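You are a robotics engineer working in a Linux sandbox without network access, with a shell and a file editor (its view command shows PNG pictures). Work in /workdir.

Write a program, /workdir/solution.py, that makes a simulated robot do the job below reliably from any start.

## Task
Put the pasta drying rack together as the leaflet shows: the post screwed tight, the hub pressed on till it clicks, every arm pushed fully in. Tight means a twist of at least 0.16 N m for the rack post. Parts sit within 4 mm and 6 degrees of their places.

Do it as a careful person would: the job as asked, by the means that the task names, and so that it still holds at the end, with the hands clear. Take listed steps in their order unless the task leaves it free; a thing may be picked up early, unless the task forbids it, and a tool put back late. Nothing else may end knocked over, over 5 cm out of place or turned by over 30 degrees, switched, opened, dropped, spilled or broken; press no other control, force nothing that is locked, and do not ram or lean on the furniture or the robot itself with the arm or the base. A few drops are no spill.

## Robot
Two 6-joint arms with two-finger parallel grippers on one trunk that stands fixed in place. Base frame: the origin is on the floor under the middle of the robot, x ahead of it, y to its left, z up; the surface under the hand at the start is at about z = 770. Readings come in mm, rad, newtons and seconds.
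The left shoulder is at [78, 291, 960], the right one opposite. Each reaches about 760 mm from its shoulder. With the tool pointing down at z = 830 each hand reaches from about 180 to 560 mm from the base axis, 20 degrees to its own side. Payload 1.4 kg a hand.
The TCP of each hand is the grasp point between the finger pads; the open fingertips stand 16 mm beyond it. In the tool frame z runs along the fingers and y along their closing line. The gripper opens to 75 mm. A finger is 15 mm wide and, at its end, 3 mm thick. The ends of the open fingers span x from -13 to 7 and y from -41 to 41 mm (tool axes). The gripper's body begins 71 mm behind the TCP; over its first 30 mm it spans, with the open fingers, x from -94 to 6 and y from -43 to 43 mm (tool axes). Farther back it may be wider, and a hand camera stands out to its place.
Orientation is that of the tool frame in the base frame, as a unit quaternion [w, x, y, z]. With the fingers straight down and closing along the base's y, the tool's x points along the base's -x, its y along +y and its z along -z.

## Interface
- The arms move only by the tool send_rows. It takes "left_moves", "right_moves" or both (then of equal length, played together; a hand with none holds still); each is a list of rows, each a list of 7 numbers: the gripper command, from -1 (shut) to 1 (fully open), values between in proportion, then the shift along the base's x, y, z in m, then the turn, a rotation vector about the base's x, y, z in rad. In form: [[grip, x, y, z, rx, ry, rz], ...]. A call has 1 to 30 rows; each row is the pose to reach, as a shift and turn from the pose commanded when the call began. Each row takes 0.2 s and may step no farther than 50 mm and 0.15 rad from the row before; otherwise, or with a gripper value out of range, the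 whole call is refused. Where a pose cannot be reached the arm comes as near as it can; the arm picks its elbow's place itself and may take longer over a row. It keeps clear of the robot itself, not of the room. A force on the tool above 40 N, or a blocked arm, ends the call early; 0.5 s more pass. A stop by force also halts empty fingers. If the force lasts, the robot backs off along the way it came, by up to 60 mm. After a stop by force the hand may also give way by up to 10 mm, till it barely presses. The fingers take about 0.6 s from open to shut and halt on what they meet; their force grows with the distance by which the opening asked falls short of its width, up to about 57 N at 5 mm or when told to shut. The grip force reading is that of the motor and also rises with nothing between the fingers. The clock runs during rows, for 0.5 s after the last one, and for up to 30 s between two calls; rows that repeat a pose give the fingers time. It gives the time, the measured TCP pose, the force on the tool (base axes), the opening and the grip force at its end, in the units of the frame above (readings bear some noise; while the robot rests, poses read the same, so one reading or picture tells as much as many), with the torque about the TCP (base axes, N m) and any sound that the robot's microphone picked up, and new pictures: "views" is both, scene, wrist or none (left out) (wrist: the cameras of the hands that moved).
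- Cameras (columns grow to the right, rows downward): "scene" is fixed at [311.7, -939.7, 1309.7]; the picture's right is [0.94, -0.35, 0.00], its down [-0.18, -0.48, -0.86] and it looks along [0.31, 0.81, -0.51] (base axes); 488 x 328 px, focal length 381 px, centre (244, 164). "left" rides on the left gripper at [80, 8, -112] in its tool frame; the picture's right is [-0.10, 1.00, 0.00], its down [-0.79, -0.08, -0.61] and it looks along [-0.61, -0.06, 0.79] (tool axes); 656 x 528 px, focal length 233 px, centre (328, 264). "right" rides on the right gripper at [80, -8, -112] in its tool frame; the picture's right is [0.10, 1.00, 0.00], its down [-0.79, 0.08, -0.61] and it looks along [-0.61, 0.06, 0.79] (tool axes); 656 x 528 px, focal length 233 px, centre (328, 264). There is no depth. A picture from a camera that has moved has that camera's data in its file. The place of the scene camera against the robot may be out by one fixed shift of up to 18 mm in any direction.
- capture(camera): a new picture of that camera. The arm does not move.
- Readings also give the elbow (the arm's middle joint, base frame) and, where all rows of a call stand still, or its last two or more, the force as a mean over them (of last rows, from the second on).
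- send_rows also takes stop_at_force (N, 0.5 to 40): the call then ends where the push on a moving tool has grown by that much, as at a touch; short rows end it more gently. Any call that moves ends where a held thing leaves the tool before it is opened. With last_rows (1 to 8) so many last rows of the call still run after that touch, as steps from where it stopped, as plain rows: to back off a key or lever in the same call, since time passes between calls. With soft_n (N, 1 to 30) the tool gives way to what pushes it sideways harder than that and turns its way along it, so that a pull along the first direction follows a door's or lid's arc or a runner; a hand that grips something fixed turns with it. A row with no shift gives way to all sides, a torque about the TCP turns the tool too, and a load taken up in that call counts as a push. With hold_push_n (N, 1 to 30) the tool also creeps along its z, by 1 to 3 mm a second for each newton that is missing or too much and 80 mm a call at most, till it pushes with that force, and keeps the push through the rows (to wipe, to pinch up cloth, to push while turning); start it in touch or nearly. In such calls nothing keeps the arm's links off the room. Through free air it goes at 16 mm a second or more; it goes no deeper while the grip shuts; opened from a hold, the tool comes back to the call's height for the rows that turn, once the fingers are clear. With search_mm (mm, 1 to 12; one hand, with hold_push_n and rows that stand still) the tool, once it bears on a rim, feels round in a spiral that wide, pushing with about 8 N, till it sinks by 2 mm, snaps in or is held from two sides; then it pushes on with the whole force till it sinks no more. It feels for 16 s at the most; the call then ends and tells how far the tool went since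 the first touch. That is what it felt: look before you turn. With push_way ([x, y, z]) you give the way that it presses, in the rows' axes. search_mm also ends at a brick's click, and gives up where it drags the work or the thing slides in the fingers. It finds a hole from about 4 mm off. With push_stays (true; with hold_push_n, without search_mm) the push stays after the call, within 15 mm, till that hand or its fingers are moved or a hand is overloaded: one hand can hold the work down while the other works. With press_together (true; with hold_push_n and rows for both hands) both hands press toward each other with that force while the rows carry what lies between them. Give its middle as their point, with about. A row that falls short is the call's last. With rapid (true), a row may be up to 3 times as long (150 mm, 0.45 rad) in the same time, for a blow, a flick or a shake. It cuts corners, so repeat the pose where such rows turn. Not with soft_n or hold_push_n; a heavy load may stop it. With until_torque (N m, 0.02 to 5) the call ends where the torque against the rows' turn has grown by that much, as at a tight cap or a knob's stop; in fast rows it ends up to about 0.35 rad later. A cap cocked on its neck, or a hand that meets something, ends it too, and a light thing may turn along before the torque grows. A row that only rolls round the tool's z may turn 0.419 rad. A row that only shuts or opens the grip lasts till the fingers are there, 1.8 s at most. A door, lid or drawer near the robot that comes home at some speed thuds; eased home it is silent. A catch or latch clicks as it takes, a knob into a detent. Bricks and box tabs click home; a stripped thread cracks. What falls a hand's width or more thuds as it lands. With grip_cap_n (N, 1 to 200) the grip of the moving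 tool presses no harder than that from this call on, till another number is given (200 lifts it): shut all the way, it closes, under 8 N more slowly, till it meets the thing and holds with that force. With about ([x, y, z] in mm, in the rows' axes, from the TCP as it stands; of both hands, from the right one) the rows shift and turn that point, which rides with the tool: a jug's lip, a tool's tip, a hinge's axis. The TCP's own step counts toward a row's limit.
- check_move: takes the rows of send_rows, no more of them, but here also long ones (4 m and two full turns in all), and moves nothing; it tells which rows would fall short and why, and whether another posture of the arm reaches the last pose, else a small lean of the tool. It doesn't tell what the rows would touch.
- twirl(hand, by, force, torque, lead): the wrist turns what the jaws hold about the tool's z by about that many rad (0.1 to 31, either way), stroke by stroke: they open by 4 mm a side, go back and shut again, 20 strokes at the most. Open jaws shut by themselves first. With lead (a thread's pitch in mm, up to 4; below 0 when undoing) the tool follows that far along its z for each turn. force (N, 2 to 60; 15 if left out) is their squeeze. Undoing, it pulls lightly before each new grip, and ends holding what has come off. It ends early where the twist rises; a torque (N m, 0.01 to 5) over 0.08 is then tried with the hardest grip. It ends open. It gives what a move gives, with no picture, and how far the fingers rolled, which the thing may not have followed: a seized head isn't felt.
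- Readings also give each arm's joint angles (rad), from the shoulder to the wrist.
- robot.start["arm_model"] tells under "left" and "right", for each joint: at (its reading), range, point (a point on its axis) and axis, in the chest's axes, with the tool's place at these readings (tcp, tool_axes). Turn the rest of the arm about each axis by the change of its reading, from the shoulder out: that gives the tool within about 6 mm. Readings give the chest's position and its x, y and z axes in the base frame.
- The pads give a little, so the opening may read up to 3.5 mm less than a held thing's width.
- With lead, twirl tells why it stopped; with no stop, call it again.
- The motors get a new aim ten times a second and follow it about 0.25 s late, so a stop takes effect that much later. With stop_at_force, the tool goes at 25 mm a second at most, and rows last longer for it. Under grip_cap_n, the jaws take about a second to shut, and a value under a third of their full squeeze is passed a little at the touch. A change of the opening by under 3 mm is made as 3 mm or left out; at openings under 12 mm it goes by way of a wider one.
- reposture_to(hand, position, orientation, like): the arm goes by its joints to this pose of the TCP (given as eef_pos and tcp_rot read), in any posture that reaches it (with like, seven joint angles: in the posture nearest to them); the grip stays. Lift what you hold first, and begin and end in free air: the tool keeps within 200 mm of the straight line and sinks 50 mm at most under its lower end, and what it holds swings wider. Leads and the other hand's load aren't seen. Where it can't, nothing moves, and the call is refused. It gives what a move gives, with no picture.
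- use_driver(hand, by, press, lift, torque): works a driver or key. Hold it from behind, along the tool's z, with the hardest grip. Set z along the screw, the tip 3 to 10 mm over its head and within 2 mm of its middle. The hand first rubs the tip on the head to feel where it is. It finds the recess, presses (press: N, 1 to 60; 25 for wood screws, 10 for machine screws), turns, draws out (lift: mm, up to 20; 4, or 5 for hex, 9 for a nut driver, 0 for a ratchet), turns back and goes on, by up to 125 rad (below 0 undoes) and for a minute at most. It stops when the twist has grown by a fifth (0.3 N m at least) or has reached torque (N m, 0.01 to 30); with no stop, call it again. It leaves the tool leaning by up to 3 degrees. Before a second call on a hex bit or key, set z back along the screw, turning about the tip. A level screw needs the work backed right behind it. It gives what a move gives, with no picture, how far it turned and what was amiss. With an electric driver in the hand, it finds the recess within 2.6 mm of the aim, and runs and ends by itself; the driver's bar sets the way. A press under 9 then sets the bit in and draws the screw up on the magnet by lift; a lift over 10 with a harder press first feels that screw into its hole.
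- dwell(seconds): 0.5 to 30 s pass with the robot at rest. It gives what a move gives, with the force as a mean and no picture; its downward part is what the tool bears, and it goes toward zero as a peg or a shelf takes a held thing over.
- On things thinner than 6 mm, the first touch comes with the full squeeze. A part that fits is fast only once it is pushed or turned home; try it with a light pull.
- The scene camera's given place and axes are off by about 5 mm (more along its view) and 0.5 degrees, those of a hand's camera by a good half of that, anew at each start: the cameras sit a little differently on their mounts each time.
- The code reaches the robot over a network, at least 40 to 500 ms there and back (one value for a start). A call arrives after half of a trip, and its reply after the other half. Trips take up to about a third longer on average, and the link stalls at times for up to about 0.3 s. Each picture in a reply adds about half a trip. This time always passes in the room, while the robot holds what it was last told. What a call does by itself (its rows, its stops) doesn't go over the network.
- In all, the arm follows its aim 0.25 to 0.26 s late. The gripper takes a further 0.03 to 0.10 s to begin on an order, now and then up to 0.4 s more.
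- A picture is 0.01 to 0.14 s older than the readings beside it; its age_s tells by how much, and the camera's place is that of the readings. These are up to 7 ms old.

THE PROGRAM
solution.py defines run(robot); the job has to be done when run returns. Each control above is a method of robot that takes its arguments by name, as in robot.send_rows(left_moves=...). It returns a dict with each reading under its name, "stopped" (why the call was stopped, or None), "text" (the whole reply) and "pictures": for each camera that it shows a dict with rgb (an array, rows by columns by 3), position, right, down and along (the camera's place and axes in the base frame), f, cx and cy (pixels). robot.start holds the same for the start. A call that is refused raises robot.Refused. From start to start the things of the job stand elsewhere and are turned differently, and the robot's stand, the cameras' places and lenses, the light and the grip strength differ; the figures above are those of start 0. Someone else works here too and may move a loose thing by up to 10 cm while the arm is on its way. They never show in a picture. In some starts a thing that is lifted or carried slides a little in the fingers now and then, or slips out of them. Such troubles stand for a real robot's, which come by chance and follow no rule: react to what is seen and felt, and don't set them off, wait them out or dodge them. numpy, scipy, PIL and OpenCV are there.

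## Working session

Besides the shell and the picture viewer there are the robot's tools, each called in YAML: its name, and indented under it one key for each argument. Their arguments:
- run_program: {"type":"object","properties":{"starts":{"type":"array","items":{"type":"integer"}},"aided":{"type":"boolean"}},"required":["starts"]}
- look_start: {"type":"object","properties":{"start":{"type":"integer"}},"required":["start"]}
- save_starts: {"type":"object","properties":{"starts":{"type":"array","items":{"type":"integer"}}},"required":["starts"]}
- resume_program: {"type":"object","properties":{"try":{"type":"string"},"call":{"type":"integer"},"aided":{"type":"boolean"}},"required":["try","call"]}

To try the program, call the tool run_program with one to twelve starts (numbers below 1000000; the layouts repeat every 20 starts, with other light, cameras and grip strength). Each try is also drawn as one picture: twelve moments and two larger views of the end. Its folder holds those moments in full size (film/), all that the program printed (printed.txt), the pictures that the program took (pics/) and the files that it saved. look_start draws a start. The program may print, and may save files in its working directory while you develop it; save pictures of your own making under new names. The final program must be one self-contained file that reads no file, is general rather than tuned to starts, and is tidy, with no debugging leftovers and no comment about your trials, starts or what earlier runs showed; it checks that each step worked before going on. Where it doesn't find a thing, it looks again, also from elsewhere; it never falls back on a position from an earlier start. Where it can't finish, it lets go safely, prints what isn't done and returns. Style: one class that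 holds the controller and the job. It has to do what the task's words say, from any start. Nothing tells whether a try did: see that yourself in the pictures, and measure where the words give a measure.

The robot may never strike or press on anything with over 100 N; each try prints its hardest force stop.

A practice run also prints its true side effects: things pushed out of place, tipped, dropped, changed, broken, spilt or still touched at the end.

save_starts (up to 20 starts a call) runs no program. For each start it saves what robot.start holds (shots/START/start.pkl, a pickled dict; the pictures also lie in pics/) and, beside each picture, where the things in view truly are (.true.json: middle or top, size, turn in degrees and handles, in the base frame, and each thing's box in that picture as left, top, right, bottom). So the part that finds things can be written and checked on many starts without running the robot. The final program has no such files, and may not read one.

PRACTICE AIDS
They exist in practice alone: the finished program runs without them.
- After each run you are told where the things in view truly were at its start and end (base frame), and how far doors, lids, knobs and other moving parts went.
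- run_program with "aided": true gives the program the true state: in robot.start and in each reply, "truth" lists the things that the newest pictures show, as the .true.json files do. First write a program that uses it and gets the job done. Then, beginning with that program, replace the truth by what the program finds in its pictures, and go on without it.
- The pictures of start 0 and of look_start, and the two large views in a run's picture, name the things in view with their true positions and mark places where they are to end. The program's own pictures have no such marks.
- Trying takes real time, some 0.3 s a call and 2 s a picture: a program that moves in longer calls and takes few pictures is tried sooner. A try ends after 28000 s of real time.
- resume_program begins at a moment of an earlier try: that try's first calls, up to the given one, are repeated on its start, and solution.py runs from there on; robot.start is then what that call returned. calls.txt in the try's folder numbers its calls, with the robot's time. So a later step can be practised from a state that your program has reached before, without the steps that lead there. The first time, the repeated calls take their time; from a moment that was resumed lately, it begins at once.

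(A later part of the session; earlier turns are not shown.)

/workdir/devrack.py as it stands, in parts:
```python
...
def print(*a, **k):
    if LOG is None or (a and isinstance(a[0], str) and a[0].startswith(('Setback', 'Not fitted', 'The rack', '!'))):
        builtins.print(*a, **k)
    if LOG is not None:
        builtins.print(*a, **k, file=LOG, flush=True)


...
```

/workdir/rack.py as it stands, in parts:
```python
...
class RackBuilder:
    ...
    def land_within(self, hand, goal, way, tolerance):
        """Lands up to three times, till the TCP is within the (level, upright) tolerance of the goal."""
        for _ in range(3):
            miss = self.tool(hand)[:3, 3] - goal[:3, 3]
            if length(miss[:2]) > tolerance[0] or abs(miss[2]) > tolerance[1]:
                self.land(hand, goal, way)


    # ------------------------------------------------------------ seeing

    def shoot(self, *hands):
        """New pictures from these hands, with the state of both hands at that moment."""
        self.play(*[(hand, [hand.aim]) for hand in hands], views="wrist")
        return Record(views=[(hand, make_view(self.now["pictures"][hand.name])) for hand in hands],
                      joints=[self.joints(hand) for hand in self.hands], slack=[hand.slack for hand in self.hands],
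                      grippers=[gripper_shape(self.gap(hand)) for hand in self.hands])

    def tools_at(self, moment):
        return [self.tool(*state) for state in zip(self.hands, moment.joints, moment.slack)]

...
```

```bash
cd /workdir && sed -n 1200,1500p solution.py
```

```text
            goal = pose @ inverse(part.local)
            goal = shifted(goal, Z * max(0.0, self.level() - carry(goal, fingertips(part.kind.opening))[:, 2].min()))
            if goal[2, 2] < 0.1 and room(shifted(goal, Z * 10)) > 5 and self.can_reach(hand, goal, shifted(goal, Z * 40)):
                self.travel(hand, shifted(goal, Z * 40))
                self.land_within(hand, goal, -Z, (15, 3))
                self.set_opening(hand, part.kind.opening)
                self.attach(part, self.board)
                self.move(hand, shifted(self.tool(hand), Z * 45))
                return
        raise RuntimeError(f"there is no place to lay the {part.name} down")

    def mouth(self, seat):
        return self.pose(self.owner(seat)) @ seat.mouth

    def owner(self, seat):
        return self.foot if seat is STUD else self.post if seat is TENON else self.hub

    def depth(self, part):
        return -carry(inverse(self.mouth(part.seat)), self.pose(part)[:3, 3])[2]

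    def presenting(self, hand, local, mouth, height):
        """The tool's pose that puts a part, held in that way, on the mouth's axis and so far before it."""
        axes = tool_frame(ZERO, bearing(mouth[:3, 3] - hand.base), 45 * DEG)[:3, :3]
        axes = turn_onto(axes @ local[:3, 2], mouth[:3, 2]) @ axes
        return frame(carry(mouth, Z * height) - axes @ local[:3, 3], axes)

    def can_take(self, hand, part, grip):
        tool = self.pose(part) @ grip
        room = self.clearance(hand, [part, self.other(hand)], part.kind.opening, self.floor(tool[:3, 3]))
        return room(tool) > 0 and self.can_reach(hand, tool) and self.solve(hand, shifted(tool, Z * 40))[1] < 1.5

    def can_bring(self, hand, part, grip):
        """Whether the hand, with that grip, reaches the part's seat; a hole is turned toward the hand for it."""
        if part in self.arms:
            mouth = frame(self.pose(self.hub)[:3, 3], turn(Z * self.toward(hand))) @ HOLES[0].mouth
        else:
            mouth = self.mouth(STUD if part is self.post else TENON)
        return self.can_reach(hand, *[self.presenting(hand, inverse(grip), mouth, height) for height in (30, -15)])

    def rod_grip(self, part, distance, pitch, sense, roll=0):
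        """A grip so far from a lying rod's origin, heading along its z (sense 1) or against it, with the fingertips just clear."""
        rolled = frame(ZERO, turn(Z * roll * DEG))
        grip = rolled @ inverse(rod_frame(ZERO, 0.0)) @ tool_frame(X * distance, 0.0 if sense > 0 else np.pi, pitch * DEG)
        tool = self.pose(part) @ grip
        lift = (self.floor(tool[:3, 3]) + 1 - carry(tool, fingertips(part.kind.opening))[:, 2].min()) / np.cos(roll * DEG)
        return shifted(grip, -rolled[:3, 0] * np.clip(lift, 4.0 * (part in self.arms or tool[2, 3] > self.level() + 27), 12.0))

    def knob_grip(self, hand, pitch, outward):
        return inverse(self.pose(self.hub)) @ self.facing(hand, carry(self.pose(self.hub), Z * KNOB_GRIP), (0, 0, pitch), outward)

    def working_grips(self, hand, part):
        """The grips with which the part is put into its seat, the best first. An arm's nose is its end farther from the hand."""
        if part is self.hub:
            return [self.knob_grip(hand, pitch, outward) for pitch in (56, 48, 40, 30) for outward in (0, -20, 20)]
        if part is self.post:
            return [self.rod_grip(part, distance, pitch, 1) for distance, pitch in POST_GRIPS]
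        if self.pose(part)[:2, 2] @ (self.middle(part) - hand.base)[:2] > 0:
            part.local = part.local @ frame(Z * ARM_LENGTH, turn(X * np.pi))
        return [self.rod_grip(part, distance, pitch, -1) for distance in (ARM_GRIP, 82, 112) for pitch in (45, 52, 38)]

    def any_grips(self, hand, part):
        if part is self.hub:
            return [self.knob_grip(hand, pitch, outward) for outward in (0, -30, 30, -60, 60) for pitch in (56, 75, 40, 25)]
        return [self.rod_grip(part, part.kind.middle[2] * share, pitch, sense, roll) for roll in (0, -15, 15, -25, 25)
                for pitch in (90, 70, 50, 30) for share in (1, 0.65, 1.35, 0.3, 1.7) for sense in (1, -1)]

    def find_grip(self, parts, working):
        """The first of the loose parts that a hand can take, with that hand and a grip; a new grip each time it is asked for."""
        for rank, part in product((0, 1), parts):
            hand = self.by_distance(self.middle(part) if part in self.arms or not working else self.centre())[rank]
            grips = (grip for grip in (self.working_grips if working else self.any_grips)(hand, part)
                     if self.can_take(hand, part, grip) and (not working or self.can_bring(hand, part, grip)))
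            grips = list(islice(grips, part.misses + 1))
            if grips:
                return hand, part, grips[part.misses % len(grips)]
        return None

    def choose(self, parts):
        """A hand, one of the loose parts and a working grip. If none lies well for that, one is laid down anew."""
        for _ in range(3):
            choice = self.find_grip(parts, True)
            if choice:
                return choice
            choice = self.find_grip(parts, False)
            if not choice:
                break
            for hand in self.hands:
                self.retire(hand)
            self.fetch(*choice)
            self.put_down(choice[0])
            choice[1].misses = 0
        for part in parts:
            part.lost = True
        raise RuntimeError(f"no hand can take the {parts[0].name} as it lies")

    def observe(self, hand, target, stances):
        """Brings a free hand to where its camera sees the target."""
        pose = self.viewpoint(hand, target, stances)
        if pose is None:
            raise RuntimeError(f"the {hand.name} hand finds no place to look from")
        self.travel(hand, pose)

    def look_at_joint(self, part, share, widths=NEAR):
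        """The (part, doubt) pairs and the other terms of a look with both cameras at a part near its seat."""
        return self.hands, [(part, share * part.kind.slip), (self.foot, share * doubt(5, 5, 0, 0, 0, 3))], widths, self.rack() + [part]

    def push(self, hand, forces):
        """Pushes the held part into its seat with each force in turn, and yields its depth after each.

        A hand that holds the rack pushes back, so that the rack doesn't tip.
        """
        part, holder = self.held(hand), self.other(hand)
        mouth, rest, fix = self.mouth(part.seat), self.joints(holder), hand.landing.fix if hand.landing else 0.0
        for force in forces:
            joints = self.reach(hand, self.presenting(hand, part.local, mouth, -3 - min(self.depth(part), part.seat.depth)))
            lead = self.give(hand, joints, -force * mouth[:3, 2], point=part.local[:3, 3])
            tracks = [(hand, [self.neutral(hand, joints) + fix + lead] * 2)]
            if holder.hold:
                tracks.append((holder, [rest + self.give(holder, rest, 0.8 * force * mouth[:3, 2])] * 2))
            pushing = self.play(*tracks, may_stop=True)
            self.check_grip(hand)
            yield self.depth(part) - pushing * part.kind.spring * force
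            if not pushing:
                return

    def check_grip(self, hand):
        if self.is_empty(hand):
            raise RuntimeError(f"the {self.held(hand).name} has left the fingers")

    def is_empty(self, hand):
        return self.gap(hand) < self.held(hand).kind.width - 4

    def ease(self, hand):
        self.relax(*[one for one in self.hands if one is hand or one.hold])

    def enter(self, hand, seat, stances=()):
        """Lines the held part up with the seat and starts it in.

        The other hand's camera is least sure along its line of sight, so further tries go mostly along that.
        """
        part, other = self.held(hand), self.other(hand)
        part.seat = seat

        def before(height, aside=ZERO):
            return self.presenting(hand, part.local, self.mouth(seat) @ frame(aside), height)

        for first in (True, False, False):
            if first or length(before(30)[:3, 3] - self.tool(hand)[:3, 3]) > 20:
                self.travel(hand, before(30))
                if stances and first:
                    self.observe(other, self.mouth(seat)[:3, 3], stances)
                self.confirm(*self.look_at_joint(part, 1.0, WIDE))
            if self.is_in_seat(part):
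                return
        self.land(hand, before(16), -self.mouth(seat)[:3, 2])
        sight = turn(Z * bearing((inverse(self.mouth(seat)) @ self.tool(other) @ other.mount)[:3, 3]))
        for aside in part.kind.stride * np.array([ZERO, ZERO, -X, X, -2 * X, 2 * X, -Y, Y]) @ sight.T:
            way = -self.mouth(seat)[:3, 2]
            self.land(hand, before(5, aside), way)
            planned = self.tool(hand, self.reach(hand, before(5)))
            self.confirm(*self.look_at_joint(part, 0.4))
            if length(before(5)[:3, 3] - planned[:3, 3]) > 4:
                continue
            self.land(hand, before(1, aside), way, beyond=3.5)
            if any(depth > part.kind.started for depth in self.push(hand, part.kind.entry)):
                return
            self.ease(hand)
            self.move(hand, before(10))
        raise RuntimeError(f"the {part.name} does not go into its seat")

    def release(self, hand):
        """Leaves the held part in its seat, and draws the hand back."""
        part = self.held(hand)
        self.ease(hand)
        self.attach(part, self.owner(part.seat))
        self.set_opening(hand, part.kind.opening + 10)
        self.withdraw(hand, 55)

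    # ------------------------------------------------------------ turning the rack

    def centre(self):
        return self.pose(self.foot)[:3, 3]

    def around(self, hold, yaw, shift=ZERO):
        return tool_frame(self.centre() + shift + Z * hold.height, yaw, hold.pitch)

    def span(self, hand, hold, shift=ZERO):
        """The yaws, in rising order, at which the hand can hold the rack."""
        room, middle, yaws = self.clearance(hand, [self.foot, self.post, self.hub]), bearing(self.centre() - hand.base), []
        for angles in (range(0, 75, 5), range(-5, -75, -5)):
            for yaw in middle + np.array(angles) * DEG:
                pose = self.around(hold, yaw, shift)
                if room(pose) < 5 or not self.can_reach(hand, pose, spare=0.25):
                    break
                yaws.append(yaw)
        if len(yaws) < 3:
            raise RuntimeError(f"the {hand.name} hand has no room to turn the rack")
        return sorted(yaws)

    def swing(self, hand, start, yaw, shift=ZERO, **wrench):
        """Swings the tool from a pose round the post till it is at the yaw, and shifts it on the way."""
        angle, arm = wrap(yaw - yaw_of(start)), (start[:3, 3] - self.centre()) * [1, 1, 0]
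        arm = arm - start[:3, 1] * (arm @ start[:3, 1])
        shares = np.linspace(0, 1, int(abs(angle) / (7.4 * DEG)) + 2)[1:]
        poses = [nudged(start, np.r_[turn(Z * angle * share) @ arm - arm + shift * share, Z * angle * share]) for share in shares]
        self.move(hand, *poses, pace=60, **wrench)

    def see_rack(self, hands):
        self.confirm(hands, [(self.foot, doubt(4, 4, 0, 0, 0, 5 * self.hub.fast))], WIDE, self.rack())

    def take_hold(self, hand, hold, yaw):
        """Closes the hand on the rack at that yaw."""
        self.set_opening(hand, 62.0)
        if not hand.hold:
            entries = [self.around(hold, one) for one in sorted(self.span(hand, hold), key=lambda one: abs(one - yaw))]
            entries = [shifted(pose, -50 * pose[:3, 2]) for pose in entries]
            self.travel(hand, next((pose for pose in entries if self.can_reach(hand, pose)), entries[0]))
            self.see_rack([hand])
            self.move(hand, self.around(hold, yaw_of(self.tool(hand))), pace=15)
        hand.hold, hand.landing = hold, None
        self.swing(hand, self.around(hold, yaw_of(self.tool(hand))), yaw)
        self.see_rack([hand])
        self.land_within(hand, self.around(hold, yaw), self.tool(hand)[:3, 2], hold.tolerance)
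        self.close_on(hand, hold.width)

    def stroke(self, hand, yaw, shift):
        """Turns the post clockwise till the hand is at the yaw, leading it aside by the shift, and returns the twist that it met.

        Once the post is tight the foot turns along, and while it does, it slides freely.
        """
        hold, before = hand.hold, self.tool(hand)
        wrench = dict(force=Z * hold.lift + shift / 25, torque=-Z * FOOT_TORQUE) if self.post.fast else dict(force=-Z * 1.5)
        self.swing(hand, before, yaw, shift, **wrench)
        twist = -self.twist(hand)
        self.relax(hand)
        if self.post.fast or twist > TIGHT:
            after = self.tool(hand)
            self.foot.local = nudged(self.foot.local, np.r_[after[:2, 3] - before[:2, 3], ZERO, wrap(yaw_of(after) - yaw_of(before))])
        return twist

    def let_go(self, hand):
        if hand.hold:
            self.set_opening(hand, 70.0)
            hand.hold = None
            self.withdraw(hand, 55)

    def retire(self, hand):
        self.let_go(hand)
        self.park(hand)

    def place_for_rack(self, cost):
        """The cheapest place to which the foot can slide without leaving the board or meeting anything."""
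        room = self.free_room(self.foot)
        least = np.min([sample(room, cells_of(self.centre() + share * (PLAN - self.centre()))) for share in np.linspace(0.2, 1, 6)], axis=0)
        reaches = [np.linalg.norm(PLAN[..., :2] - hand.base[:2], axis=2) for hand in self.hands]
        total = cost(*reaches) + 5 * np.maximum(FOOT_RADIUS + 8 - least, 0)
        return PLAN[np.unravel_index(total.argmin(), total.shape)] + Z * self.level()

    def walk(self, goal):
        """Moves the rack by turning it with the hand's middle led toward the goal, stroke by stroke."""
        hand = self.by_distance((self.centre() + goal) / 2)[0]
        for _ in range(8):
            way = goal - self.centre()
            if length(way) < 16:
                break
            self.retire(self.other(hand))
            shift = way / np.ceil(length(way) / 65)
            self.take_hold(hand, POST_HOLD, self.span(hand, POST_HOLD)[-1])
            self.stroke(hand, self.span(hand, POST_HOLD, shift)[2], shift)
        self.let_go(hand)

    # ------------------------------------------------------------ the steps of the leaflet

    def need(self, *parts):
        if any(part.lost for part in parts):
            raise RuntimeError(f"the {next(part for part in parts if part.lost).name} has not been found")

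    def carrier(self, part):
        """The hand that holds the part; if none does yet, one fetches it."""
        if part.parent is self.board:
            hand, _, grip = self.choose([part])
            self.retire(self.other(hand))
            self.fetch(hand, part, grip)
        return part.parent

    def stand_post(self):
        self.need(self.foot, self.post)
        hand = self.carrier(self.post)
        self.enter(hand, STUD, STUD_STANCES)
        self.ease(hand)
        self.confirm(*self.look_at_joint(self.post, 0.4))
        if not self.is_in_seat(self.post):
            raise RuntimeError("the post has not gone onto the stud")
        self.post.parent, self.post.local = self.foot, STUD.mouth @ frame(-Z * THREAD_START)
        self.set_opening(hand, 34.0)
        hand.hold = POST_HOLD

    def screw_post(self):
        """The strokes lead the foot back from where it creeps. That feigns a twist, so the last ones go without."""
        self.need(self.foot)
        hand = self.by_distance(self.centre())[0]
```

```bash
cd /workdir && sed -n 1500,1773p solution.py
```

```text
        hand = self.by_distance(self.centre())[0]
        place = self.centre() + 10 * heading(bearing(hand.base - self.centre()))
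        self.retire(self.other(hand))
        for _ in range(24):
            yaws = self.span(hand, POST_HOLD)
            self.take_hold(hand, POST_HOLD, yaws[-1])
            nearly_down = self.depth(self.post) > STUD.depth - 1
            twist = self.stroke(hand, yaws[1], ZERO if nearly_down else np.clip(place - self.centre(), -10, 10))
            self.post.local = frame(Z * max(POST_SEAT, self.post.local[2, 3] - 0.4))
            if nearly_down and twist > TIGHT:
                break
        else:
            raise RuntimeError("the post does not tighten")
        self.set_opening(hand, 62.0)
        self.swing(hand, self.tool(hand), yaws[-1])
        self.observe(self.other(hand), self.mouth(STUD)[:3, 3], STUD_STANCES)
        self.confirm([self.other(hand)], [(self.foot, doubt(5, 5)), (self.post, doubt(z=2))], WIDE)
        if self.depth(self.post) < STUD.depth - 1.5:
            raise RuntimeError("the post is not yet down on the foot")
        self.post.local, self.post.fast = frame(Z * POST_SEAT), True

    def bring_rack_near(self):
        """The hub takes a firm push, which an arm can give only near its shoulder."""
        self.need(self.foot)
        goal = self.place_for_rack(lambda *reaches: np.abs(np.minimum(*reaches) - PRESS_REACH) + 0.3 * np.maximum(*reaches))
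        self.walk(goal)
        self.press_place = goal

    def seat_hub(self):
        self.need(self.foot, self.hub)
        hand = self.carrier(self.hub)
        self.enter(hand, TENON, TENON_STANCES)
        self.press_hub(hand)

    def press_hub(self, hand):
        self.heard = ""
        for _ in self.push(hand, np.arange(6, 33, 2)):
            if self.heard:
                break
        self.release(hand)
        self.hub.local = frame(Z * self.hub.local[2, 3], turn(Z * bearing(self.hub.local[:3, 0])))
        self.confirm(self.hands, [(self.hub, doubt(0, 0, 2, 0, 0, 3)), (self.foot, doubt(3, 3))], WIDE, self.rack())
        if not self.heard or self.depth(self.hub) < TENON.depth - 1.5:
            raise RuntimeError("the hub has not clicked home")
        self.hub.local[2, 3], self.hub.fast = POST_SHOULDER, True

    def press_hub_again(self):
        """Presses a hub that is on the tenon but not home, with the steepest grip that the hand has there."""
        self.need(self.foot)
        hand = self.by_distance(self.centre())[0]
        yaw = bearing(self.centre() - hand.base)
        holds = [Record(**{**vars(KNOB_HOLD), "pitch": pitch * DEG}) for pitch in range(66, 30, -3)]
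        self.observe(self.other(hand), self.mouth(TENON)[:3, 3], TENON_STANCES)
        self.take_hold(hand, KNOB_HOLD, yaw)
        self.take_hold(hand, next((hold for hold in holds if self.can_reach(hand, self.around(hold, yaw))), KNOB_HOLD), yaw)
        hand.hold, hand.landing = None, None
        self.attach(self.hub, hand)
        self.press_hub(hand)

    def place_rack(self):
        """Brings the rack to where both hands reach it well, and where its arms won't hang over the loose ones."""
        self.need(self.foot)
        lying = [self.middle(arm) for arm in self.arms if not arm.lost]
        nearest = np.min([np.linalg.norm(PLAN[..., :2] - place[:2], axis=2) for place in lying], axis=0, initial=1000)
        goal = self.place_for_rack(lambda *reaches: np.maximum(*reaches) + 2 * np.maximum(WORK_REACH - np.minimum(*reaches), 0)
                                   + np.maximum(HUB_FLAT + ARM_LENGTH - ARM_DEPTH - nearest, 0))
        self.walk(goal)
        self.work_place = goal

    def toward(self, hand):
        """The direction from the rack in which the hand works at the hub."""
        return bearing(hand.base - self.centre()) - hand.side * OUTWARD

    def open_holes(self):
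        """The holes that may be filled next: one cross is finished before the other is begun."""
        filled = [arm.seat for arm in self.arms if arm.parent is self.hub]
        free = [hole for hole in HOLES if hole not in filled]
        return [hole for hole in free if filled and hole.cross == filled[0].cross] or free

    def bring_hole(self, hand, holes):
        """Has the other hand turn the rack till one of the holes faces this hand, and keep hold of it."""
        def ahead(hole):
            return (bearing(self.mouth(hole)[:3, 2]) - self.toward(hand) + 15 * DEG) % (2 * np.pi) - 15 * DEG

        holder = self.other(hand)
        self.retire(hand)
        for _ in range(12):
            hole, yaws = min(holes, key=ahead), self.span(holder, KNOB_HOLD)
            steady = np.clip(wrap(self.toward(holder) + np.pi), yaws[0], yaws[-1])
            if ahead(hole) > 9 * DEG:
                self.take_hold(holder, KNOB_HOLD, min(steady + ahead(hole), yaws[-1]))
                shift = np.clip(self.work_place - self.centre(), -12, 12)
                self.stroke(holder, max(yaw_of(self.tool(holder)) - ahead(hole), yaws[0]), shift)
                self.see_rack([holder])
            elif not holder.hold or holder.opening > 0 or abs(yaw_of(self.tool(holder)) - steady) > 12 * DEG:
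                self.take_hold(holder, KNOB_HOLD, steady)
                self.relax(holder)
            elif not self.rethink(self.shoot(holder), self.foot, EIGHTHS, doubt(2, 2, 0, 0, 0, 2)):
                return hole
        raise RuntimeError("the rack does not turn as it should")

    def choose_arm(self):
        """The nearer to the rack an arm lies, the sooner it is taken, before fitted arms hang over it."""
        arms = [arm for arm in self.arms if arm.parent is self.board and not arm.lost]
        if not arms:
            raise RuntimeError("an arm has not been found")
        return self.choose(sorted(arms, key=lambda arm: level_distance(self.middle(arm), self.centre())
                                  + 200 * bool(self.by_distance(self.middle(arm))[0].hold)))

    def fit_arm(self):
        self.need(self.foot)
        arm = next((arm for arm in self.arms if arm.parent in self.hands), None)
        hand, arm, grip = (arm.parent, arm, None) if arm else self.choose_arm()
        hole = self.bring_hole(hand, self.open_holes())
        if arm.parent is self.board:
            self.fetch(hand, arm, grip)
        self.enter(hand, hole)
        self.push_arm(hand)

    def push_arm(self, hand):
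        arm, last = self.held(hand), 0.0
        for force, depth in zip(ARM_FORCES, self.push(hand, ARM_FORCES)):
            if force >= 11 and ARM_DEPTH - 3.3 < depth < last + 0.3:
                arm.pushes += 1
                break
            last = depth
        self.straighten(hand)
        if not self.is_in_seat(arm):
            raise RuntimeError("the arm has not gone into its hole")
        self.release(hand)
        self.assume_straight(arm, min(self.depth(arm), ARM_DEPTH))
        self.confirm(self.hands, [(arm, doubt(0.3, 0.3, 2, 2, 1)), (self.foot, doubt(3, 3, 0, 0, 0, 2))], WIDE, self.rack())
        self.examine([arm])

    def assume_straight(self, arm, depth):
        arm.local = arm.seat.mouth @ frame(-Z * depth) @ DROOP

    def straighten(self, hand):
        """Swings the held arm in its hole till it points straight out."""
        arm = self.held(hand)
        for _ in range(3):
            self.ease(hand)
            self.confirm(*self.look_at_joint(arm, 0.4))
            if self.skew(arm) < 1.2:
                return
            mouth = self.mouth(arm.seat)
            self.move(hand, self.presenting(hand, arm.local, mouth, -self.depth(arm)), force=-3 * mouth[:3, 2])

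    def skew(self, arm):
        """How far the arm's middle lies to one side of its hole's axis."""
        return abs(carry(inverse(self.mouth(arm.seat)), self.middle(arm))[1])

    def examine(self, arms):
        """Checks with both cameras that the arms are straight and fully in.

        A picture may be a few mm out, so each push that has met the end of the hole earns some leeway.
        """
        moment = self.shoot(*self.hands)
        for arm in arms:
            self.assume_straight(arm, self.depth(arm))
            self.rethink(moment, arm, SKEWS, doubt(0, 0, 2, 1, 0.5))
            arm.fast = self.depth(arm) > ARM_DEPTH - 1 - 1.5 * arm.pushes and self.skew(arm) < 1.7 + 0.5 * arm.pushes
            if arm.fast:
                self.assume_straight(arm, ARM_DEPTH)
        if not all(arm.fast for arm in arms):
            raise RuntimeError("an arm is not straight and fully in")

    def push_arm_again(self):
        self.need(self.foot)
        arm = next(arm for arm in self.arms if arm.parent is self.hub and not arm.fast)
        hand = min(self.hands, key=lambda hand: (bearing(self.mouth(arm.seat)[:3, 2]) - self.toward(hand) + 15 * DEG) % (2 * np.pi))
        self.bring_hole(hand, [arm.seat])
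        self.grasp(hand, arm, self.rod_grip(arm, ARM_GRIP, 45, -1))
        self.push_arm(hand)

    def inspect(self):
        """Lets go of the finished rack and checks every arm once more with both cameras."""
        for hand in self.hands:
            self.let_go(hand)
        for hand in self.hands:
            self.observe(hand, self.mouth(TENON)[:3, 3], RACK_STANCES)
        self.see_rack(self.hands)
        self.examine(self.arms)
        self.inspected = True

    # ------------------------------------------------------------ the whole job

    def next_step(self):
        if self.board.area is None:
            return self.survey
        if not self.post.fast:
            return self.screw_post if self.post.parent is self.foot else self.stand_post
        if self.press_place is None:
            return self.bring_rack_near
        if not self.hub.fast:
            return self.press_hub_again if self.hub.parent is self.post else self.seat_hub
        if self.work_place is None:
            return self.place_rack
        if any(arm.parent is self.hub and not arm.fast for arm in self.arms):
            return self.push_arm_again
        if not all(arm.fast for arm in self.arms):
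            return self.fit_arm
        return None if self.inspected else self.inspect

    def recover(self, keep=True):
        """After a setback: takes both hands off the work, and looks for what has been lost."""
        for hand in self.hands:
            part = self.held(hand)
            if part and self.is_empty(hand):
                self.attach(part, self.board)
                part.lost = True
                self.set_opening(hand, part.kind.opening)
                self.withdraw(hand, 55)
            elif part and part.seat and self.is_in_seat(part):
                self.release(hand)
        for hand in sorted(self.hands, key=lambda hand: bool(hand.hold)):
            part = self.held(hand)
            if part:
                part.troubles += 1
                if part.troubles > 2 or not keep:
                    self.put_down(hand)
            elif not hand.hold:
                self.set_opening(hand, max(hand.opening, self.gap(hand) + 20 * (hand.opening == 0), 38.0))
            self.retire(hand)
        if keep:
            for part in self.parts:
                if part.lost and part.seat:
                    self.look_in_seat(part)
            self.search(fallen=True)

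    def look_in_seat(self, part):
        """A part that was lost on the way to its seat may have fallen into it."""
        seat, last = part.seat, part.local
        hand = self.by_distance(self.centre())[0]
        self.observe(hand, self.mouth(seat)[:3, 3], RACK_STANCES)
        self.see_rack([hand])
        self.attach(part, self.owner(seat))
        part.local = seat.mouth @ frame(-Z * 0.7 * seat.depth, turn(Z * bearing(seat.mouth[:3, :3].T @ part.local[:3, 0])))
        part.lost = False
        if self.look([hand], [(part, part.kind.slip)], WIDE, self.rack(), LIKELY) or not self.is_in_seat(part):
            part.parent, part.local, part.lost, part.seat = self.board, last, True, None
        self.park(hand)

    def is_in_seat(self, part):
        x, y, z = carry(inverse(self.mouth(part.seat)), self.pose(part)[:3, 3])
        return np.hypot(x, y) < 6 and 0.4 * part.seat.depth < -z < 30

    def run(self):
        setbacks, shaken = 0, False
        while self.next_step() and setbacks < MOST_SETBACKS:
            try:
                if shaken:
                    shaken = False
                    self.recover()
                self.next_step()()
            except (RuntimeError, ValueError, self.robot.Refused) as trouble:
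                print(f"Setback: {trouble}.")
                setbacks, shaken = setbacks + 1, True
        self.finish()

    def finish(self):
        """Leaves both hands empty and clear, and tells how far the job has come."""
        for _ in range(3):
            try:
                self.recover(keep=False)
                break
            except (RuntimeError, ValueError, self.robot.Refused) as trouble:
                print(f"Setback while letting go: {trouble}.")
        undone = [part.name for part in self.parts[1:] if not part.fast]
        print("Not fitted: " + ", ".join(undone) + "." if undone else "The rack is put together.")


def run(robot):
    RackBuilder(robot).run()
```

```bash
cd /workdir && python3 - <<'E'
import re
s=open('rack.py').read()
s2=s.replace("\n\n\n    # ------------------------------------------------------------ seeing","\n\n    # ------------------------------------------------------------ seeing")
print(len(s)-len(s2))
open('solution.py','w').write(s2)
E
grep -n "^$" solution.py | awk -F: 'NR>1 && $1==p+1{print $1} {p=$1}' | while read n; do sed -n "$((n+1))p" solution.py | grep "^ " ; done; python3 -c "import ast;ast.parse(open('/workdir/solution.py').read());print('ok')"; cp solution.py tmp/final_046.py
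```

```text
1
ok
```

run_program:
  starts: [73,75,77,78,80,81,82,83,84,85,87,89]

```text
start 73: the program ran to its end; ended at 1226 s after 563 calls; force stops 0; side effects: none; picture: runs/046_start73/film.png
truly, at the start (base frame, mm): rack arm middle [520.0, 109.0, 793.0], turned -90.0 degrees; rack arm middle [520.0, -391.0, 793.0], turned -90.0 degrees; rack arm middle [520.0, 154.0, 793.0], turned -90.0 degrees; rack arm middle [520.0, -436.0, 793.0], turned -90.0 degrees; rack arm middle [520.0, 199.0, 793.0], turned -90.0 degrees; rack arm middle [520.0, -481.0, 793.0], turned -90.0 degrees; rack arm middle [520.0, 244.0, 793.0], turned -90.0 degrees; rack arm middle [520.0, -526.0, 793.0], turned -90.0 degrees; rack post middle [553.0, -327.0, 801.0], turned -90.0 degrees; rack hub middle [510.0, 32.0, 806.0], turned -90.0 degrees; tea towel middle [514.0, 450.0, 771.0], its own corners [[719.0, 292.0, 771.0], [721.0, 593.0, 771.0], [318.0, 602.0, 771.0], [316.0, 300.0, 771.0]], 100% lying open
truly, at the end (base frame, mm): rack arm middle [482.0, -152.0, 1010.0], turned 3.0 degrees; rack arm middle [549.0, -121.0, 1010.0], turned 48.0 degrees; rack arm middle [574.0, -53.0, 1010.0], turned 93.0 degrees; rack arm middle [544.0, 14.0, 1010.0], turned 138.0 degrees; rack arm middle [476.0, 41.0, 1010.0], turned -178.0 degrees; rack arm middle [408.0, 10.0, 1010.0], turned -132.0 degrees; rack arm middle [383.0, -59.0, 1010.0], turned -87.0 degrees; rack arm middle [413.0, -125.0, 1010.0], turned -42.0 degrees; rack post middle [479.0, -56.0, 907.0], turned 156.0 degrees; rack hub middle [479.0, -56.0, 1027.0], turned 136.0 degrees; tea towel middle [514.0, 450.0, 771.0], its own corners [[719.0, 292.0, 771.0], [721.0, 593.0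, 771.0], [318.0, 602.0, 771.0], [316.0, 300.0, 771.0]], 100% lying open; green work board middle [570.0, -139.0, 783.0], turned -90.0 degrees; pasta rack foot middle [479.0, -56.0, 796.0], turned 134.0 degrees
truly, parts that move: pepper mill top turns from 0 (shut) to 360 (open) degrees: -0 at the start, -0 to -0 on the way, -0 at the end
The rack is put together.

start 75: the program ran to its end; ended at 1400 s after 593 calls; force stops 0; side effects: none; picture: runs/046_start75/film.png
truly, at the start (base frame, mm): rack arm middle [520.0, 109.0, 793.0], turned -90.0 degrees; rack arm middle [520.0, -391.0, 793.0], turned -90.0 degrees; rack arm middle [520.0, 154.0, 793.0], turned -90.0 degrees; rack arm middle [520.0, -436.0, 793.0], turned -90.0 degrees; rack arm middle [520.0, 199.0, 793.0], turned -90.0 degrees; rack arm middle [520.0, -481.0, 793.0], turned -90.0 degrees; rack arm middle [520.0, 244.0, 793.0], turned -90.0 degrees; rack arm middle [520.0, -526.0, 793.0], turned -90.0 degrees; rack post middle [553.0, -327.0, 801.0], turned -90.0 degrees; rack hub middle [510.0, 32.0, 806.0], turned -90.0 degrees; tea towel middle [514.0, 450.0, 771.0], its own corners [[719.0, 292.0, 771.0], [722.0, 593.0, 771.0], [319.0, 602.0, 771.0], [316.0, 300.0, 771.0]], 100% lying open
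truly, at the end (base frame, mm): rack arm middle [474.0, -157.0, 1010.0], turned -1.0 degrees; rack arm middle [543.0, -132.0, 1010.0], turned 43.0 degrees; rack arm middle [575.0, -65.0, 1010.0], turned 89.0 degrees; rack arm middle [550.0, 4.0, 1010.0], turned 133.0 degrees; rack arm middle [484.0, 35.0, 1010.0], turned 178.0 degrees; rack arm middle [414.0, 11.0, 1010.0], turned -137.0 degrees; rack arm middle [383.0, -57.0, 1010.0], turned -91.0 degrees; rack arm middle [407.0, -126.0, 1010.0], turned -46.0 degrees; rack post middle [479.0, -61.0, 907.0], turned 75.0 degrees; rack hub middle [479.0, -61.0, 1027.0], turned 131.0 degrees; tea towel middle [514.0, 450.0, 771.0], its own corners [[719.0, 292.0, 771.0], [722.0, 593.0, 771.0], [319.0, 602.0, 771.0], [316.0, 300.0, 771.0]], 100% lying open; green work board middle [570.0, -139.0, 783.0], turned -90.0 degrees; pasta rack foot middle [479.0, -61.0, 796.0], turned 51.0 degrees
truly, parts that move: pepper mill top turns from 0 (shut) to 360 (open) degrees: -0 at the start, -0 to -0 on the way, -0 at the end
The rack is put together.

start 77: the program ran to its end; ended at 1206 s after 625 calls; force stops 0; side effects: none; picture: runs/046_start77/film.png
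truly, at the start (base frame, mm): rack arm middle [520.0, 109.0, 793.0], turned -90.0 degrees; rack arm middle [520.0, -391.0, 793.0], turned -90.0 degrees; rack arm middle [520.0, 154.0, 793.0], turned -90.0 degrees; rack arm middle [520.0, -436.0, 793.0], turned -90.0 degrees; rack arm middle [520.0, 199.0, 793.0], turned -90.0 degrees; rack arm middle [520.0, -481.0, 793.0], turned -90.0 degrees; rack arm middle [520.0, 244.0, 793.0], turned -90.0 degrees; rack arm middle [520.0, -526.0, 793.0], turned -90.0 degrees; rack post middle [553.0, -327.0, 801.0], turned -90.0 degrees; rack hub middle [510.0, 32.0, 806.0], turned -90.0 degrees; tea towel middle [514.0, 450.0, 771.0], its own corners [[719.0, 292.0, 771.0], [722.0, 593.0, 771.0], [319.0, 602.0, 771.0], [316.0, 300.0, 771.0]], 100% lying open
truly, at the end (base frame, mm): rack arm middle [468.0, -150.0, 1010.0], turned -5.0 degrees; rack arm middle [538.0, -129.0, 1010.0], turned 40.0 degrees; rack arm middle [573.0, -64.0, 1010.0], turned 85.0 degrees; rack arm middle [552.0, 6.0, 1010.0], turned 130.0 degrees; rack arm middle [488.0, 41.0, 1010.0], turned 175.0 degrees; rack arm middle [418.0, 21.0, 1010.0], turned -141.0 degrees; rack arm middle [382.0, -44.0, 1010.0], turned -95.0 degrees; rack arm middle [403.0, -115.0, 1010.0], turned -50.0 degrees; rack post middle [478.0, -54.0, 907.0], turned -132.0 degrees; rack hub middle [478.0, -54.0, 1027.0], turned 128.0 degrees; tea towel middle [514.0, 450.0, 771.0], its own corners [[719.0, 292.0, 771.0], [722.0, 593.0, 771.0], [319.0, 602.0, 771.0], [316.0, 300.0, 771.0]], 100% lying open; green work board middle [570.0, -140.0, 783.0], turned -90.0 degrees; pasta rack foot middle [478.0, -54.0, 796.0], turned -158.0 degrees
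truly, parts that move: tomato ketchup bottle flip lid turns from 0 (shut) to 150 (open) degrees: -0 at the start, -0 to -0 on the way, -0 at the end
Setback: an arm is not straight and fully in.
The rack is put together.

start 78: the program ran to its end; ended at 1123 s after 585 calls; force stops 0; side effects: none; picture: runs/046_start78/film.png
truly, at the start (base frame, mm): rack arm middle [520.0, 109.0, 793.0], turned -90.0 degrees; rack arm middle [520.0, -391.0, 793.0], turned -90.0 degrees; rack arm middle [520.0, 154.0, 793.0], turned -90.0 degrees; rack arm middle [520.0, -436.0, 793.0], turned -90.0 degrees; rack arm middle [520.0, 199.0, 793.0], turned -90.0 degrees; rack arm middle [520.0, -481.0, 793.0], turned -90.0 degrees; rack arm middle [520.0, 244.0, 793.0], turned -90.0 degrees; rack arm middle [520.0, -526.0, 793.0], turned -90.0 degrees; rack post middle [553.0, -327.0, 801.0], turned -90.0 degrees; rack hub middle [510.0, 32.0, 806.0], turned -90.0 degrees; tea towel middle [514.0, 450.0, 771.0], its own corners [[719.0, 292.0, 771.0], [721.0, 593.0, 771.0], [318.0, 602.0, 771.0], [316.0, 300.0, 771.0]], 100% lying open
truly, at the end (base frame, mm): rack arm middle [472.0, -155.0, 1010.0], turned -6.0 degrees; rack arm middle [542.0, -134.0, 1010.0], turned 40.0 degrees; rack arm middle [577.0, -69.0, 1010.0], turned 86.0 degrees; rack arm middle [556.0, 2.0, 1010.0], turned 131.0 degrees; rack arm middle [492.0, 36.0, 1010.0], turned 175.0 degrees; rack arm middle [421.0, 14.0, 1010.0], turned -140.0 degrees; rack arm middle [386.0, -50.0, 1010.0], turned -95.0 degrees; rack arm middle [408.0, -121.0, 1010.0], turned -49.0 degrees; rack post middle [482.0, -60.0, 907.0], turned -123.0 degrees; rack hub middle [482.0, -60.0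, 1027.0], turned 129.0 degrees; tea towel middle [514.0, 450.0, 771.0], its own corners [[719.0, 292.0, 771.0], [721.0, 593.0, 771.0], [318.0, 602.0, 771.0], [316.0, 300.0, 771.0]], 100% lying open; green work board middle [570.0, -139.0, 783.0], turned -90.0 degrees; pasta rack foot middle [482.0, -60.0, 796.0], turned -146.0 degrees
truly, parts that move: tomato ketchup bottle flip lid turns from 0 (shut) to 150 (open) degrees: -0 at the start, -0 to -0 on the way, -0 at the end
The rack is put together.

start 80: the program ran to its end; ended at 1188 s after 579 calls; force stops 0; side effects: none; picture: runs/046_start80/film.png
truly, at the start (base frame, mm): rack arm middle [520.0, 109.0, 793.0], turned -90.0 degrees; rack arm middle [520.0, -391.0, 793.0], turned -90.0 degrees; rack arm middle [520.0, 154.0, 793.0], turned -90.0 degrees; rack arm middle [520.0, -436.0, 793.0], turned -90.0 degrees; rack arm middle [520.0, 199.0, 793.0], turned -90.0 degrees; rack arm middle [520.0, -481.0, 793.0], turned -90.0 degrees; rack arm middle [520.0, 244.0, 793.0], turned -90.0 degrees; rack arm middle [520.0, -526.0, 793.0], turned -90.0 degrees; rack post middle [553.0, -327.0, 801.0], turned -90.0 degrees; rack hub middle [510.0, 32.0, 806.0], turned -90.0 degrees; tea towel middle [514.0, 450.0, 771.0], its own corners [[719.0, 292.0, 771.0], [722.0, 593.0, 771.0], [319.0, 602.0, 771.0], [316.0, 300.0, 771.0]], 100% lying open
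truly, at the end (base frame, mm): rack arm middle [470.0, -149.0, 1010.0], turned -3.0 degrees; rack arm middle [540.0, -125.0, 1010.0], turned 42.0 degrees; rack arm middle [573.0, -60.0, 1010.0], turned 87.0 degrees; rack arm middle [549.0, 11.0, 1010.0], turned 133.0 degrees; rack arm middle [484.0, 43.0, 1010.0], turned 177.0 degrees; rack arm middle [414.0, 19.0, 1010.0], turned -138.0 degrees; rack arm middle [382.0, -46.0, 1010.0], turned -93.0 degrees; rack arm middle [405.0, -116.0, 1010.0], turned -48.0 degrees; rack post middle [477.0, -53.0, 907.0], turned -79.0 degrees; rack hub middle [477.0, -53.0, 1027.0], turned 130.0 degrees; tea towel middle [514.0, 450.0, 771.0], its own corners [[719.0, 292.0, 771.0], [722.0, 593.0, 771.0], [319.0, 602.0, 771.0], [316.0, 300.0, 771.0]], 100% lying open; green work board middle [569.0, -139.0, 783.0], turned -90.0 degrees; pasta rack foot middle [477.0, -53.0, 796.0], turned -103.0 degrees
The rack is put together.

start 81: the program ran to its end; ended at 1118 s after 564 calls; force stops 0; side effects: none; picture: runs/046_start81/film.png
truly, at the start (base frame, mm): rack arm middle [520.0, 109.0, 793.0], turned -90.0 degrees; rack arm middle [520.0, -391.0, 793.0], turned -90.0 degrees; rack arm middle [520.0, 154.0, 793.0], turned -90.0 degrees; rack arm middle [520.0, -436.0, 793.0], turned -90.0 degrees; rack arm middle [520.0, 199.0, 793.0], turned -90.0 degrees; rack arm middle [520.0, -481.0, 793.0], turned -90.0 degrees; rack arm middle [520.0, 244.0, 793.0], turned -90.0 degrees; rack arm middle [520.0, -526.0, 793.0], turned -90.0 degrees; rack post middle [553.0, -327.0, 801.0], turned -90.0 degrees; rack hub middle [510.0, 32.0, 806.0], turned -90.0 degrees; tea towel middle [514.0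, 450.0, 771.0], its own corners [[719.0, 292.0, 771.0], [722.0, 593.0, 771.0], [319.0, 602.0, 771.0], [316.0, 300.0, 771.0]], 100% lying open
truly, at the end (base frame, mm): rack arm middle [467.0, -157.0, 1010.0], turned -8.0 degrees; rack arm middle [539.0, -140.0, 1010.0], turned 37.0 degrees; rack arm middle [577.0, -78.0, 1010.0], turned 82.0 degrees; rack arm middle [560.0, -6.0, 1010.0], turned 127.0 degrees; rack arm middle [498.0, 32.0, 1010.0], turned 171.0 degrees; rack arm middle [426.0, 15.0, 1010.0], turned -143.0 degrees; rack arm middle [388.0, -47.0, 1010.0], turned -98.0 degrees; rack arm middle [405.0, -119.0, 1010.0], turned -53.0 degrees; rack post middle [482.0, -63.0, 907.0], turned -128.0 degrees; rack hub middle [482.0, -63.0, 1027.0], turned 125.0 degrees; tea towel middle [514.0, 450.0, 771.0], its own corners [[719.0, 292.0, 771.0], [722.0, 593.0, 771.0], [319.0, 602.0, 771.0], [316.0, 300.0, 771.0]], 100% lying open; green work board middle [569.0, -140.0, 783.0], turned -90.0 degrees; pasta rack foot middle [482.0, -63.0, 796.0], turned -151.0 degrees
The rack is put together.

start 82: the program ran to its end; ended at 1152 s after 557 calls; force stops 0; side effects: none; picture: runs/046_start82/film.png
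truly, at the start (base frame, mm): rack arm middle [520.0, 109.0, 793.0], turned -90.0 degrees; rack arm middle [520.0, -391.0, 793.0], turned -90.0 degrees; rack arm middle [520.0, 154.0, 793.0], turned -90.0 degrees; rack arm middle [520.0, -436.0, 793.0], turned -90.0 degrees; rack arm middle [520.0, 199.0, 793.0], turned -90.0 degrees; rack arm middle [520.0, -481.0, 793.0], turned -90.0 degrees; rack arm middle [520.0, 244.0, 793.0], turned -90.0 degrees; rack arm middle [520.0, -526.0, 793.0], turned -90.0 degrees; rack post middle [553.0, -327.0, 801.0], turned -90.0 degrees; rack hub middle [510.0, 32.0, 806.0], turned -90.0 degrees; tea towel middle [514.0, 450.0, 771.0], its own corners [[719.0, 292.0, 771.0], [722.0, 593.0, 771.0], [319.0, 602.0, 771.0], [316.0, 300.0, 771.0]], 100% lying open
truly, at the end (base frame, mm): rack arm middle [480.0, -155.0, 1010.0], turned 1.0 degrees; rack arm middle [548.0, -127.0, 1010.0], turned 46.0 degrees; rack arm middle [576.0, -61.0, 1010.0], turned 89.0 degrees; rack arm middle [550.0, 8.0, 1010.0], turned 135.0 degrees; rack arm middle [482.0, 38.0, 1010.0], turned 180.0 degrees; rack arm middle [414.0, 11.0, 1010.0], turned -135.0 degrees; rack arm middle [385.0, -55.0, 1010.0], turned -91.0 degrees; rack arm middle [411.0, -124.0, 1010.0], turned -45.0 degrees; rack post middle [481.0, -58.0, 907.0], turned -83.0 degrees; rack hub middle [481.0, -58.0, 1027.0], turned 133.0 degrees; tea towel middle [514.0, 450.0, 771.0], its own corners [[719.0, 292.0, 771.0], [722.0, 593.0, 771.0], [319.0, 602.0, 771.0], [316.0, 300.0, 771.0]], 100% lying open; green work board middle [569.0, -140.0, 783.0], turned -90.0 degrees; pasta rack foot middle [481.0, -58.0, 796.0], turned -108.0 degrees
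The rack is put together.

start 83: the program ran to its end; ended at 1151 s after 563 calls; force stops 0; side effects: none; picture: runs/046_start83/film.png
truly, at the start (base frame, mm): rack arm middle [520.0, 109.0, 793.0], turned -90.0 degrees; rack arm middle [520.0, -391.0, 793.0], turned -90.0 degrees; rack arm middle [520.0, 154.0, 793.0], turned -90.0 degrees; rack arm middle [520.0, -436.0, 793.0], turned -90.0 degrees; rack arm middle [520.0, 199.0, 793.0], turned -90.0 degrees; rack arm middle [520.0, -481.0, 793.0], turned -90.0 degrees; rack arm middle [520.0, 244.0, 793.0], turned -90.0 degrees; rack arm middle [520.0, -526.0, 793.0], turned -90.0 degrees; rack post middle [553.0, -327.0, 801.0], turned -90.0 degrees; rack hub middle [510.0, 32.0, 806.0], turned -90.0 degrees; tea towel middle [514.0, 450.0, 771.0], its own corners [[719.0, 292.0, 771.0], [721.0, 593.0, 771.0], [318.0, 602.0, 771.0], [316.0, 300.0, 771.0]], 100% lying open
truly, at the end (base frame, mm): rack arm middle [457.0, -152.0, 1010.0], turned -9.0 degrees; rack arm middle [529.0, -135.0, 1010.0], turned 37.0 degrees; rack arm middle [568.0, -73.0, 1010.0], turned 81.0 degrees; rack arm middle [551.0, -1.0, 1010.0], turned 127.0 degrees; rack arm middle [489.0, 38.0, 1010.0], turned 171.0 degrees; rack arm middle [417.0, 21.0, 1010.0], turned -143.0 degrees; rack arm middle [379.0, -41.0, 1010.0], turned -98.0 degrees; rack arm middle [395.0, -113.0, 1010.0], turned -53.0 degrees; rack post middle [473.0, -57.0, 907.0], turned -130.0 degrees; rack hub middle [473.0, -57.0, 1027.0], turned 125.0 degrees; tea towel middle [514.0, 450.0, 771.0], its own corners [[719.0, 292.0, 771.0], [721.0, 593.0, 771.0], [318.0, 602.0, 771.0], [316.0, 300.0, 771.0]], 100% lying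 open; green work board middle [569.0, -139.0, 783.0], turned -90.0 degrees; pasta rack foot middle [473.0, -57.0, 796.0], turned -153.0 degrees
The rack is put together.

start 84: the program ran to its end; ended at 1179 s after 577 calls; force stops 0; side effects: none; picture: runs/046_start84/film.png
truly, at the start (base frame, mm): rack arm middle [520.0, 109.0, 793.0], turned -90.0 degrees; rack arm middle [520.0, -391.0, 793.0], turned -90.0 degrees; rack arm middle [520.0, 154.0, 793.0], turned -90.0 degrees; rack arm middle [520.0, -436.0, 793.0], turned -90.0 degrees; rack arm middle [520.0, 199.0, 793.0], turned -90.0 degrees; rack arm middle [520.0, -481.0, 793.0], turned -90.0 degrees; rack arm middle [520.0, 244.0, 793.0], turned -90.0 degrees; rack arm middle [520.0, -526.0, 793.0], turned -90.0 degrees; rack post middle [553.0, -327.0, 801.0], turned -90.0 degrees; rack hub middle [510.0, 32.0, 806.0], turned -90.0 degrees; tea towel middle [514.0, 450.0, 771.0], its own corners [[719.0, 292.0, 771.0], [721.0, 593.0, 771.0], [318.0, 602.0, 771.0], [316.0, 300.0, 771.0]], 100% lying open
truly, at the end (base frame, mm): rack arm middle [473.0, -149.0, 1010.0], turned -1.0 degrees; rack arm middle [542.0, -123.0, 1010.0], turned 44.0 degrees; rack arm middle [573.0, -57.0, 1010.0], turned 88.0 degrees; rack arm middle [548.0, 12.0, 1010.0], turned 134.0 degrees; rack arm middle [482.0, 43.0, 1010.0], turned 179.0 degrees; rack arm middle [412.0, 18.0, 1010.0], turned -137.0 degrees; rack arm middle [381.0, -48.0, 1010.0], turned -92.0 degrees; rack arm middle [406.0, -117.0, 1010.0], turned -47.0 degrees; rack post middle [477.0, -53.0, 907.0], turned 124.0 degrees; rack hub middle [477.0, -53.0, 1027.0], turned 131.0 degrees; tea towel middle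 [514.0, 450.0, 771.0], its own corners [[719.0, 292.0, 771.0], [721.0, 593.0, 771.0], [318.0, 602.0, 771.0], [316.0, 300.0, 771.0]], 100% lying open; green work board middle [570.0, -139.0, 783.0], turned -90.0 degrees; pasta rack foot middle [477.0, -53.0, 796.0], turned 98.0 degrees
The rack is put together.

start 85: the program ran to its end; ended at 1092 s after 572 calls; force stops 0; side effects: none; picture: runs/046_start85/film.png
truly, at the start (base frame, mm): rack arm middle [520.0, 109.0, 793.0], turned -90.0 degrees; rack arm middle [520.0, -391.0, 793.0], turned -90.0 degrees; rack arm middle [520.0, 154.0, 793.0], turned -90.0 degrees; rack arm middle [520.0, -436.0, 793.0], turned -90.0 degrees; rack arm middle [520.0, 199.0, 793.0], turned -90.0 degrees; rack arm middle [520.0, -481.0, 793.0], turned -90.0 degrees; rack arm middle [520.0, 244.0, 793.0], turned -90.0 degrees; rack arm middle [520.0, -526.0, 793.0], turned -90.0 degrees; rack post middle [553.0, -327.0, 801.0], turned -90.0 degrees; rack hub middle [510.0, 32.0, 806.0], turned -90.0 degrees; tea towel middle [514.0, 450.0, 771.0], its own corners [[719.0, 292.0, 771.0], [721.0, 593.0, 771.0], [318.0, 602.0, 771.0], [316.0, 300.0, 771.0]], 100% lying open
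truly, at the end (base frame, mm): rack arm middle [474.0, -149.0, 1010.0], turned 1.0 degrees; rack arm middle [542.0, -121.0, 1010.0], turned 45.0 degrees; rack arm middle [570.0, -54.0, 1010.0], turned 90.0 degrees; rack arm middle [543.0, 14.0, 1010.0], turned 136.0 degrees; rack arm middle [477.0, 43.0, 1010.0], turned 179.0 degrees; rack arm middle [407.0, 16.0, 1010.0], turned -135.0 degrees; rack arm middle [379.0, -52.0, 1010.0], turned -90.0 degrees; rack arm middle [406.0, -120.0, 1010.0], turned -45.0 degrees; rack post middle [475.0, -53.0, 907.0], turned -90.0 degrees; rack hub middle [475.0, -53.0, 1027.0], turned 179.0 degrees; tea towel middle [514.0, 450.0, 771.0], its own corners [[719.0, 292.0, 771.0], [721.0, 593.0, 771.0], [318.0, 602.0, 771.0], [316.0, 300.0, 771.0]], 100% lying open; green work board middle [569.0, -140.0, 783.0], turned -90.0 degrees; pasta rack foot middle [475.0, -53.0, 796.0], turned -115.0 degrees
The rack is put together.

start 87: the program ran to its end; ended at 1126 s after 560 calls; force stops 0; side effects: none; picture: runs/046_start87/film.png
truly, at the start (base frame, mm): rack arm middle [520.0, 109.0, 793.0], turned -90.0 degrees; rack arm middle [520.0, -391.0, 793.0], turned -90.0 degrees; rack arm middle [520.0, 154.0, 793.0], turned -90.0 degrees; rack arm middle [520.0, -436.0, 793.0], turned -90.0 degrees; rack arm middle [520.0, 199.0, 793.0], turned -90.0 degrees; rack arm middle [520.0, -481.0, 793.0], turned -90.0 degrees; rack arm middle [520.0, 244.0, 793.0], turned -90.0 degrees; rack arm middle [520.0, -526.0, 793.0], turned -90.0 degrees; rack post middle [553.0, -327.0, 801.0], turned -90.0 degrees; rack hub middle [510.0, 32.0, 806.0], turned -90.0 degrees; tea towel middle [514.0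, 450.0, 771.0], its own corners [[719.0, 292.0, 771.0], [721.0, 593.0, 771.0], [318.0, 602.0, 771.0], [316.0, 300.0, 771.0]], 100% lying open
truly, at the end (base frame, mm): rack arm middle [474.0, -149.0, 1010.0], turned -2.0 degrees; rack arm middle [543.0, -124.0, 1010.0], turned 43.0 degrees; rack arm middle [575.0, -58.0, 1010.0], turned 88.0 degrees; rack arm middle [551.0, 12.0, 1010.0], turned 133.0 degrees; rack arm middle [485.0, 44.0, 1010.0], turned 178.0 degrees; rack arm middle [415.0, 19.0, 1010.0], turned -137.0 degrees; rack arm middle [383.0, -47.0, 1010.0], turned -92.0 degrees; rack arm middle [407.0, -116.0, 1010.0], turned -47.0 degrees; rack post middle [479.0, -52.0, 907.0], turned 19.0 degrees; rack hub middle [479.0, -52.0, 1027.0], turned 131.0 degrees; tea towel middle [514.0, 450.0, 771.0], its own corners [[719.0, 292.0, 771.0], [721.0, 593.0, 771.0], [318.0, 602.0, 771.0], [316.0, 300.0, 771.0]], 100% lying open; green work board middle [570.0, -140.0, 783.0], turned -90.0 degrees; pasta rack foot middle [479.0, -52.0, 796.0], turned -4.0 degrees
The rack is put together.

start 89: the program ran to its end; ended at 1303 s after 583 calls; force stops 0; side effects: none; picture: runs/046_start89/film.png
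truly, at the start (base frame, mm): rack arm middle [520.0, 109.0, 793.0], turned -90.0 degrees; rack arm middle [520.0, -391.0, 793.0], turned -90.0 degrees; rack arm middle [520.0, 154.0, 793.0], turned -90.0 degrees; rack arm middle [520.0, -436.0, 793.0], turned -90.0 degrees; rack arm middle [520.0, 199.0, 793.0], turned -90.0 degrees; rack arm middle [520.0, -481.0, 793.0], turned -90.0 degrees; rack arm middle [520.0, 244.0, 793.0], turned -90.0 degrees; rack arm middle [520.0, -526.0, 793.0], turned -90.0 degrees; rack post middle [553.0, -327.0, 801.0], turned -90.0 degrees; rack hub middle [510.0, 32.0, 806.0], turned -90.0 degrees; tea towel middle [514.0, 450.0, 771.0], its own corners [[719.0, 292.0, 771.0], [721.0, 593.0, 771.0], [318.0, 602.0, 771.0], [316.0, 300.0, 771.0]], 100% lying open
truly, at the end (base frame, mm): rack arm middle [473.0, -146.0, 1010.0], turned -3.0 degrees; rack arm middle [543.0, -123.0, 1010.0], turned 42.0 degrees; rack arm middle [576.0, -58.0, 1010.0], turned 87.0 degrees; rack arm middle [553.0, 12.0, 1010.0], turned 132.0 degrees; rack arm middle [488.0, 46.0, 1010.0], turned 176.0 degrees; rack arm middle [418.0, 22.0, 1010.0], turned -139.0 degrees; rack arm middle [385.0, -43.0, 1010.0], turned -93.0 degrees; rack arm middle [407.0, -113.0, 1010.0], turned -48.0 degrees; rack post middle [480.0, -51.0, 907.0], turned 43.0 degrees; rack hub middle [480.0, -51.0, 1027.0], turned 130.0 degrees; tea towel middle [514.0, 450.0, 771.0], its own corners [[719.0, 292.0, 771.0], [721.0, 593.0, 771.0], [318.0, 602.0, 771.0], [316.0, 300.0, 771.0]], 100% lying open; green work board middle [570.0, -139.0, 783.0], turned -90.0 degrees; pasta rack foot middle [480.0, -51.0, 796.0], turned 19.0 degrees
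truly, parts that move: pepper mill top turns from 0 (shut) to 360 (open) degrees: -0 at the start, -0 to -0 on the way, -0 at the end
The rack is put together.
```

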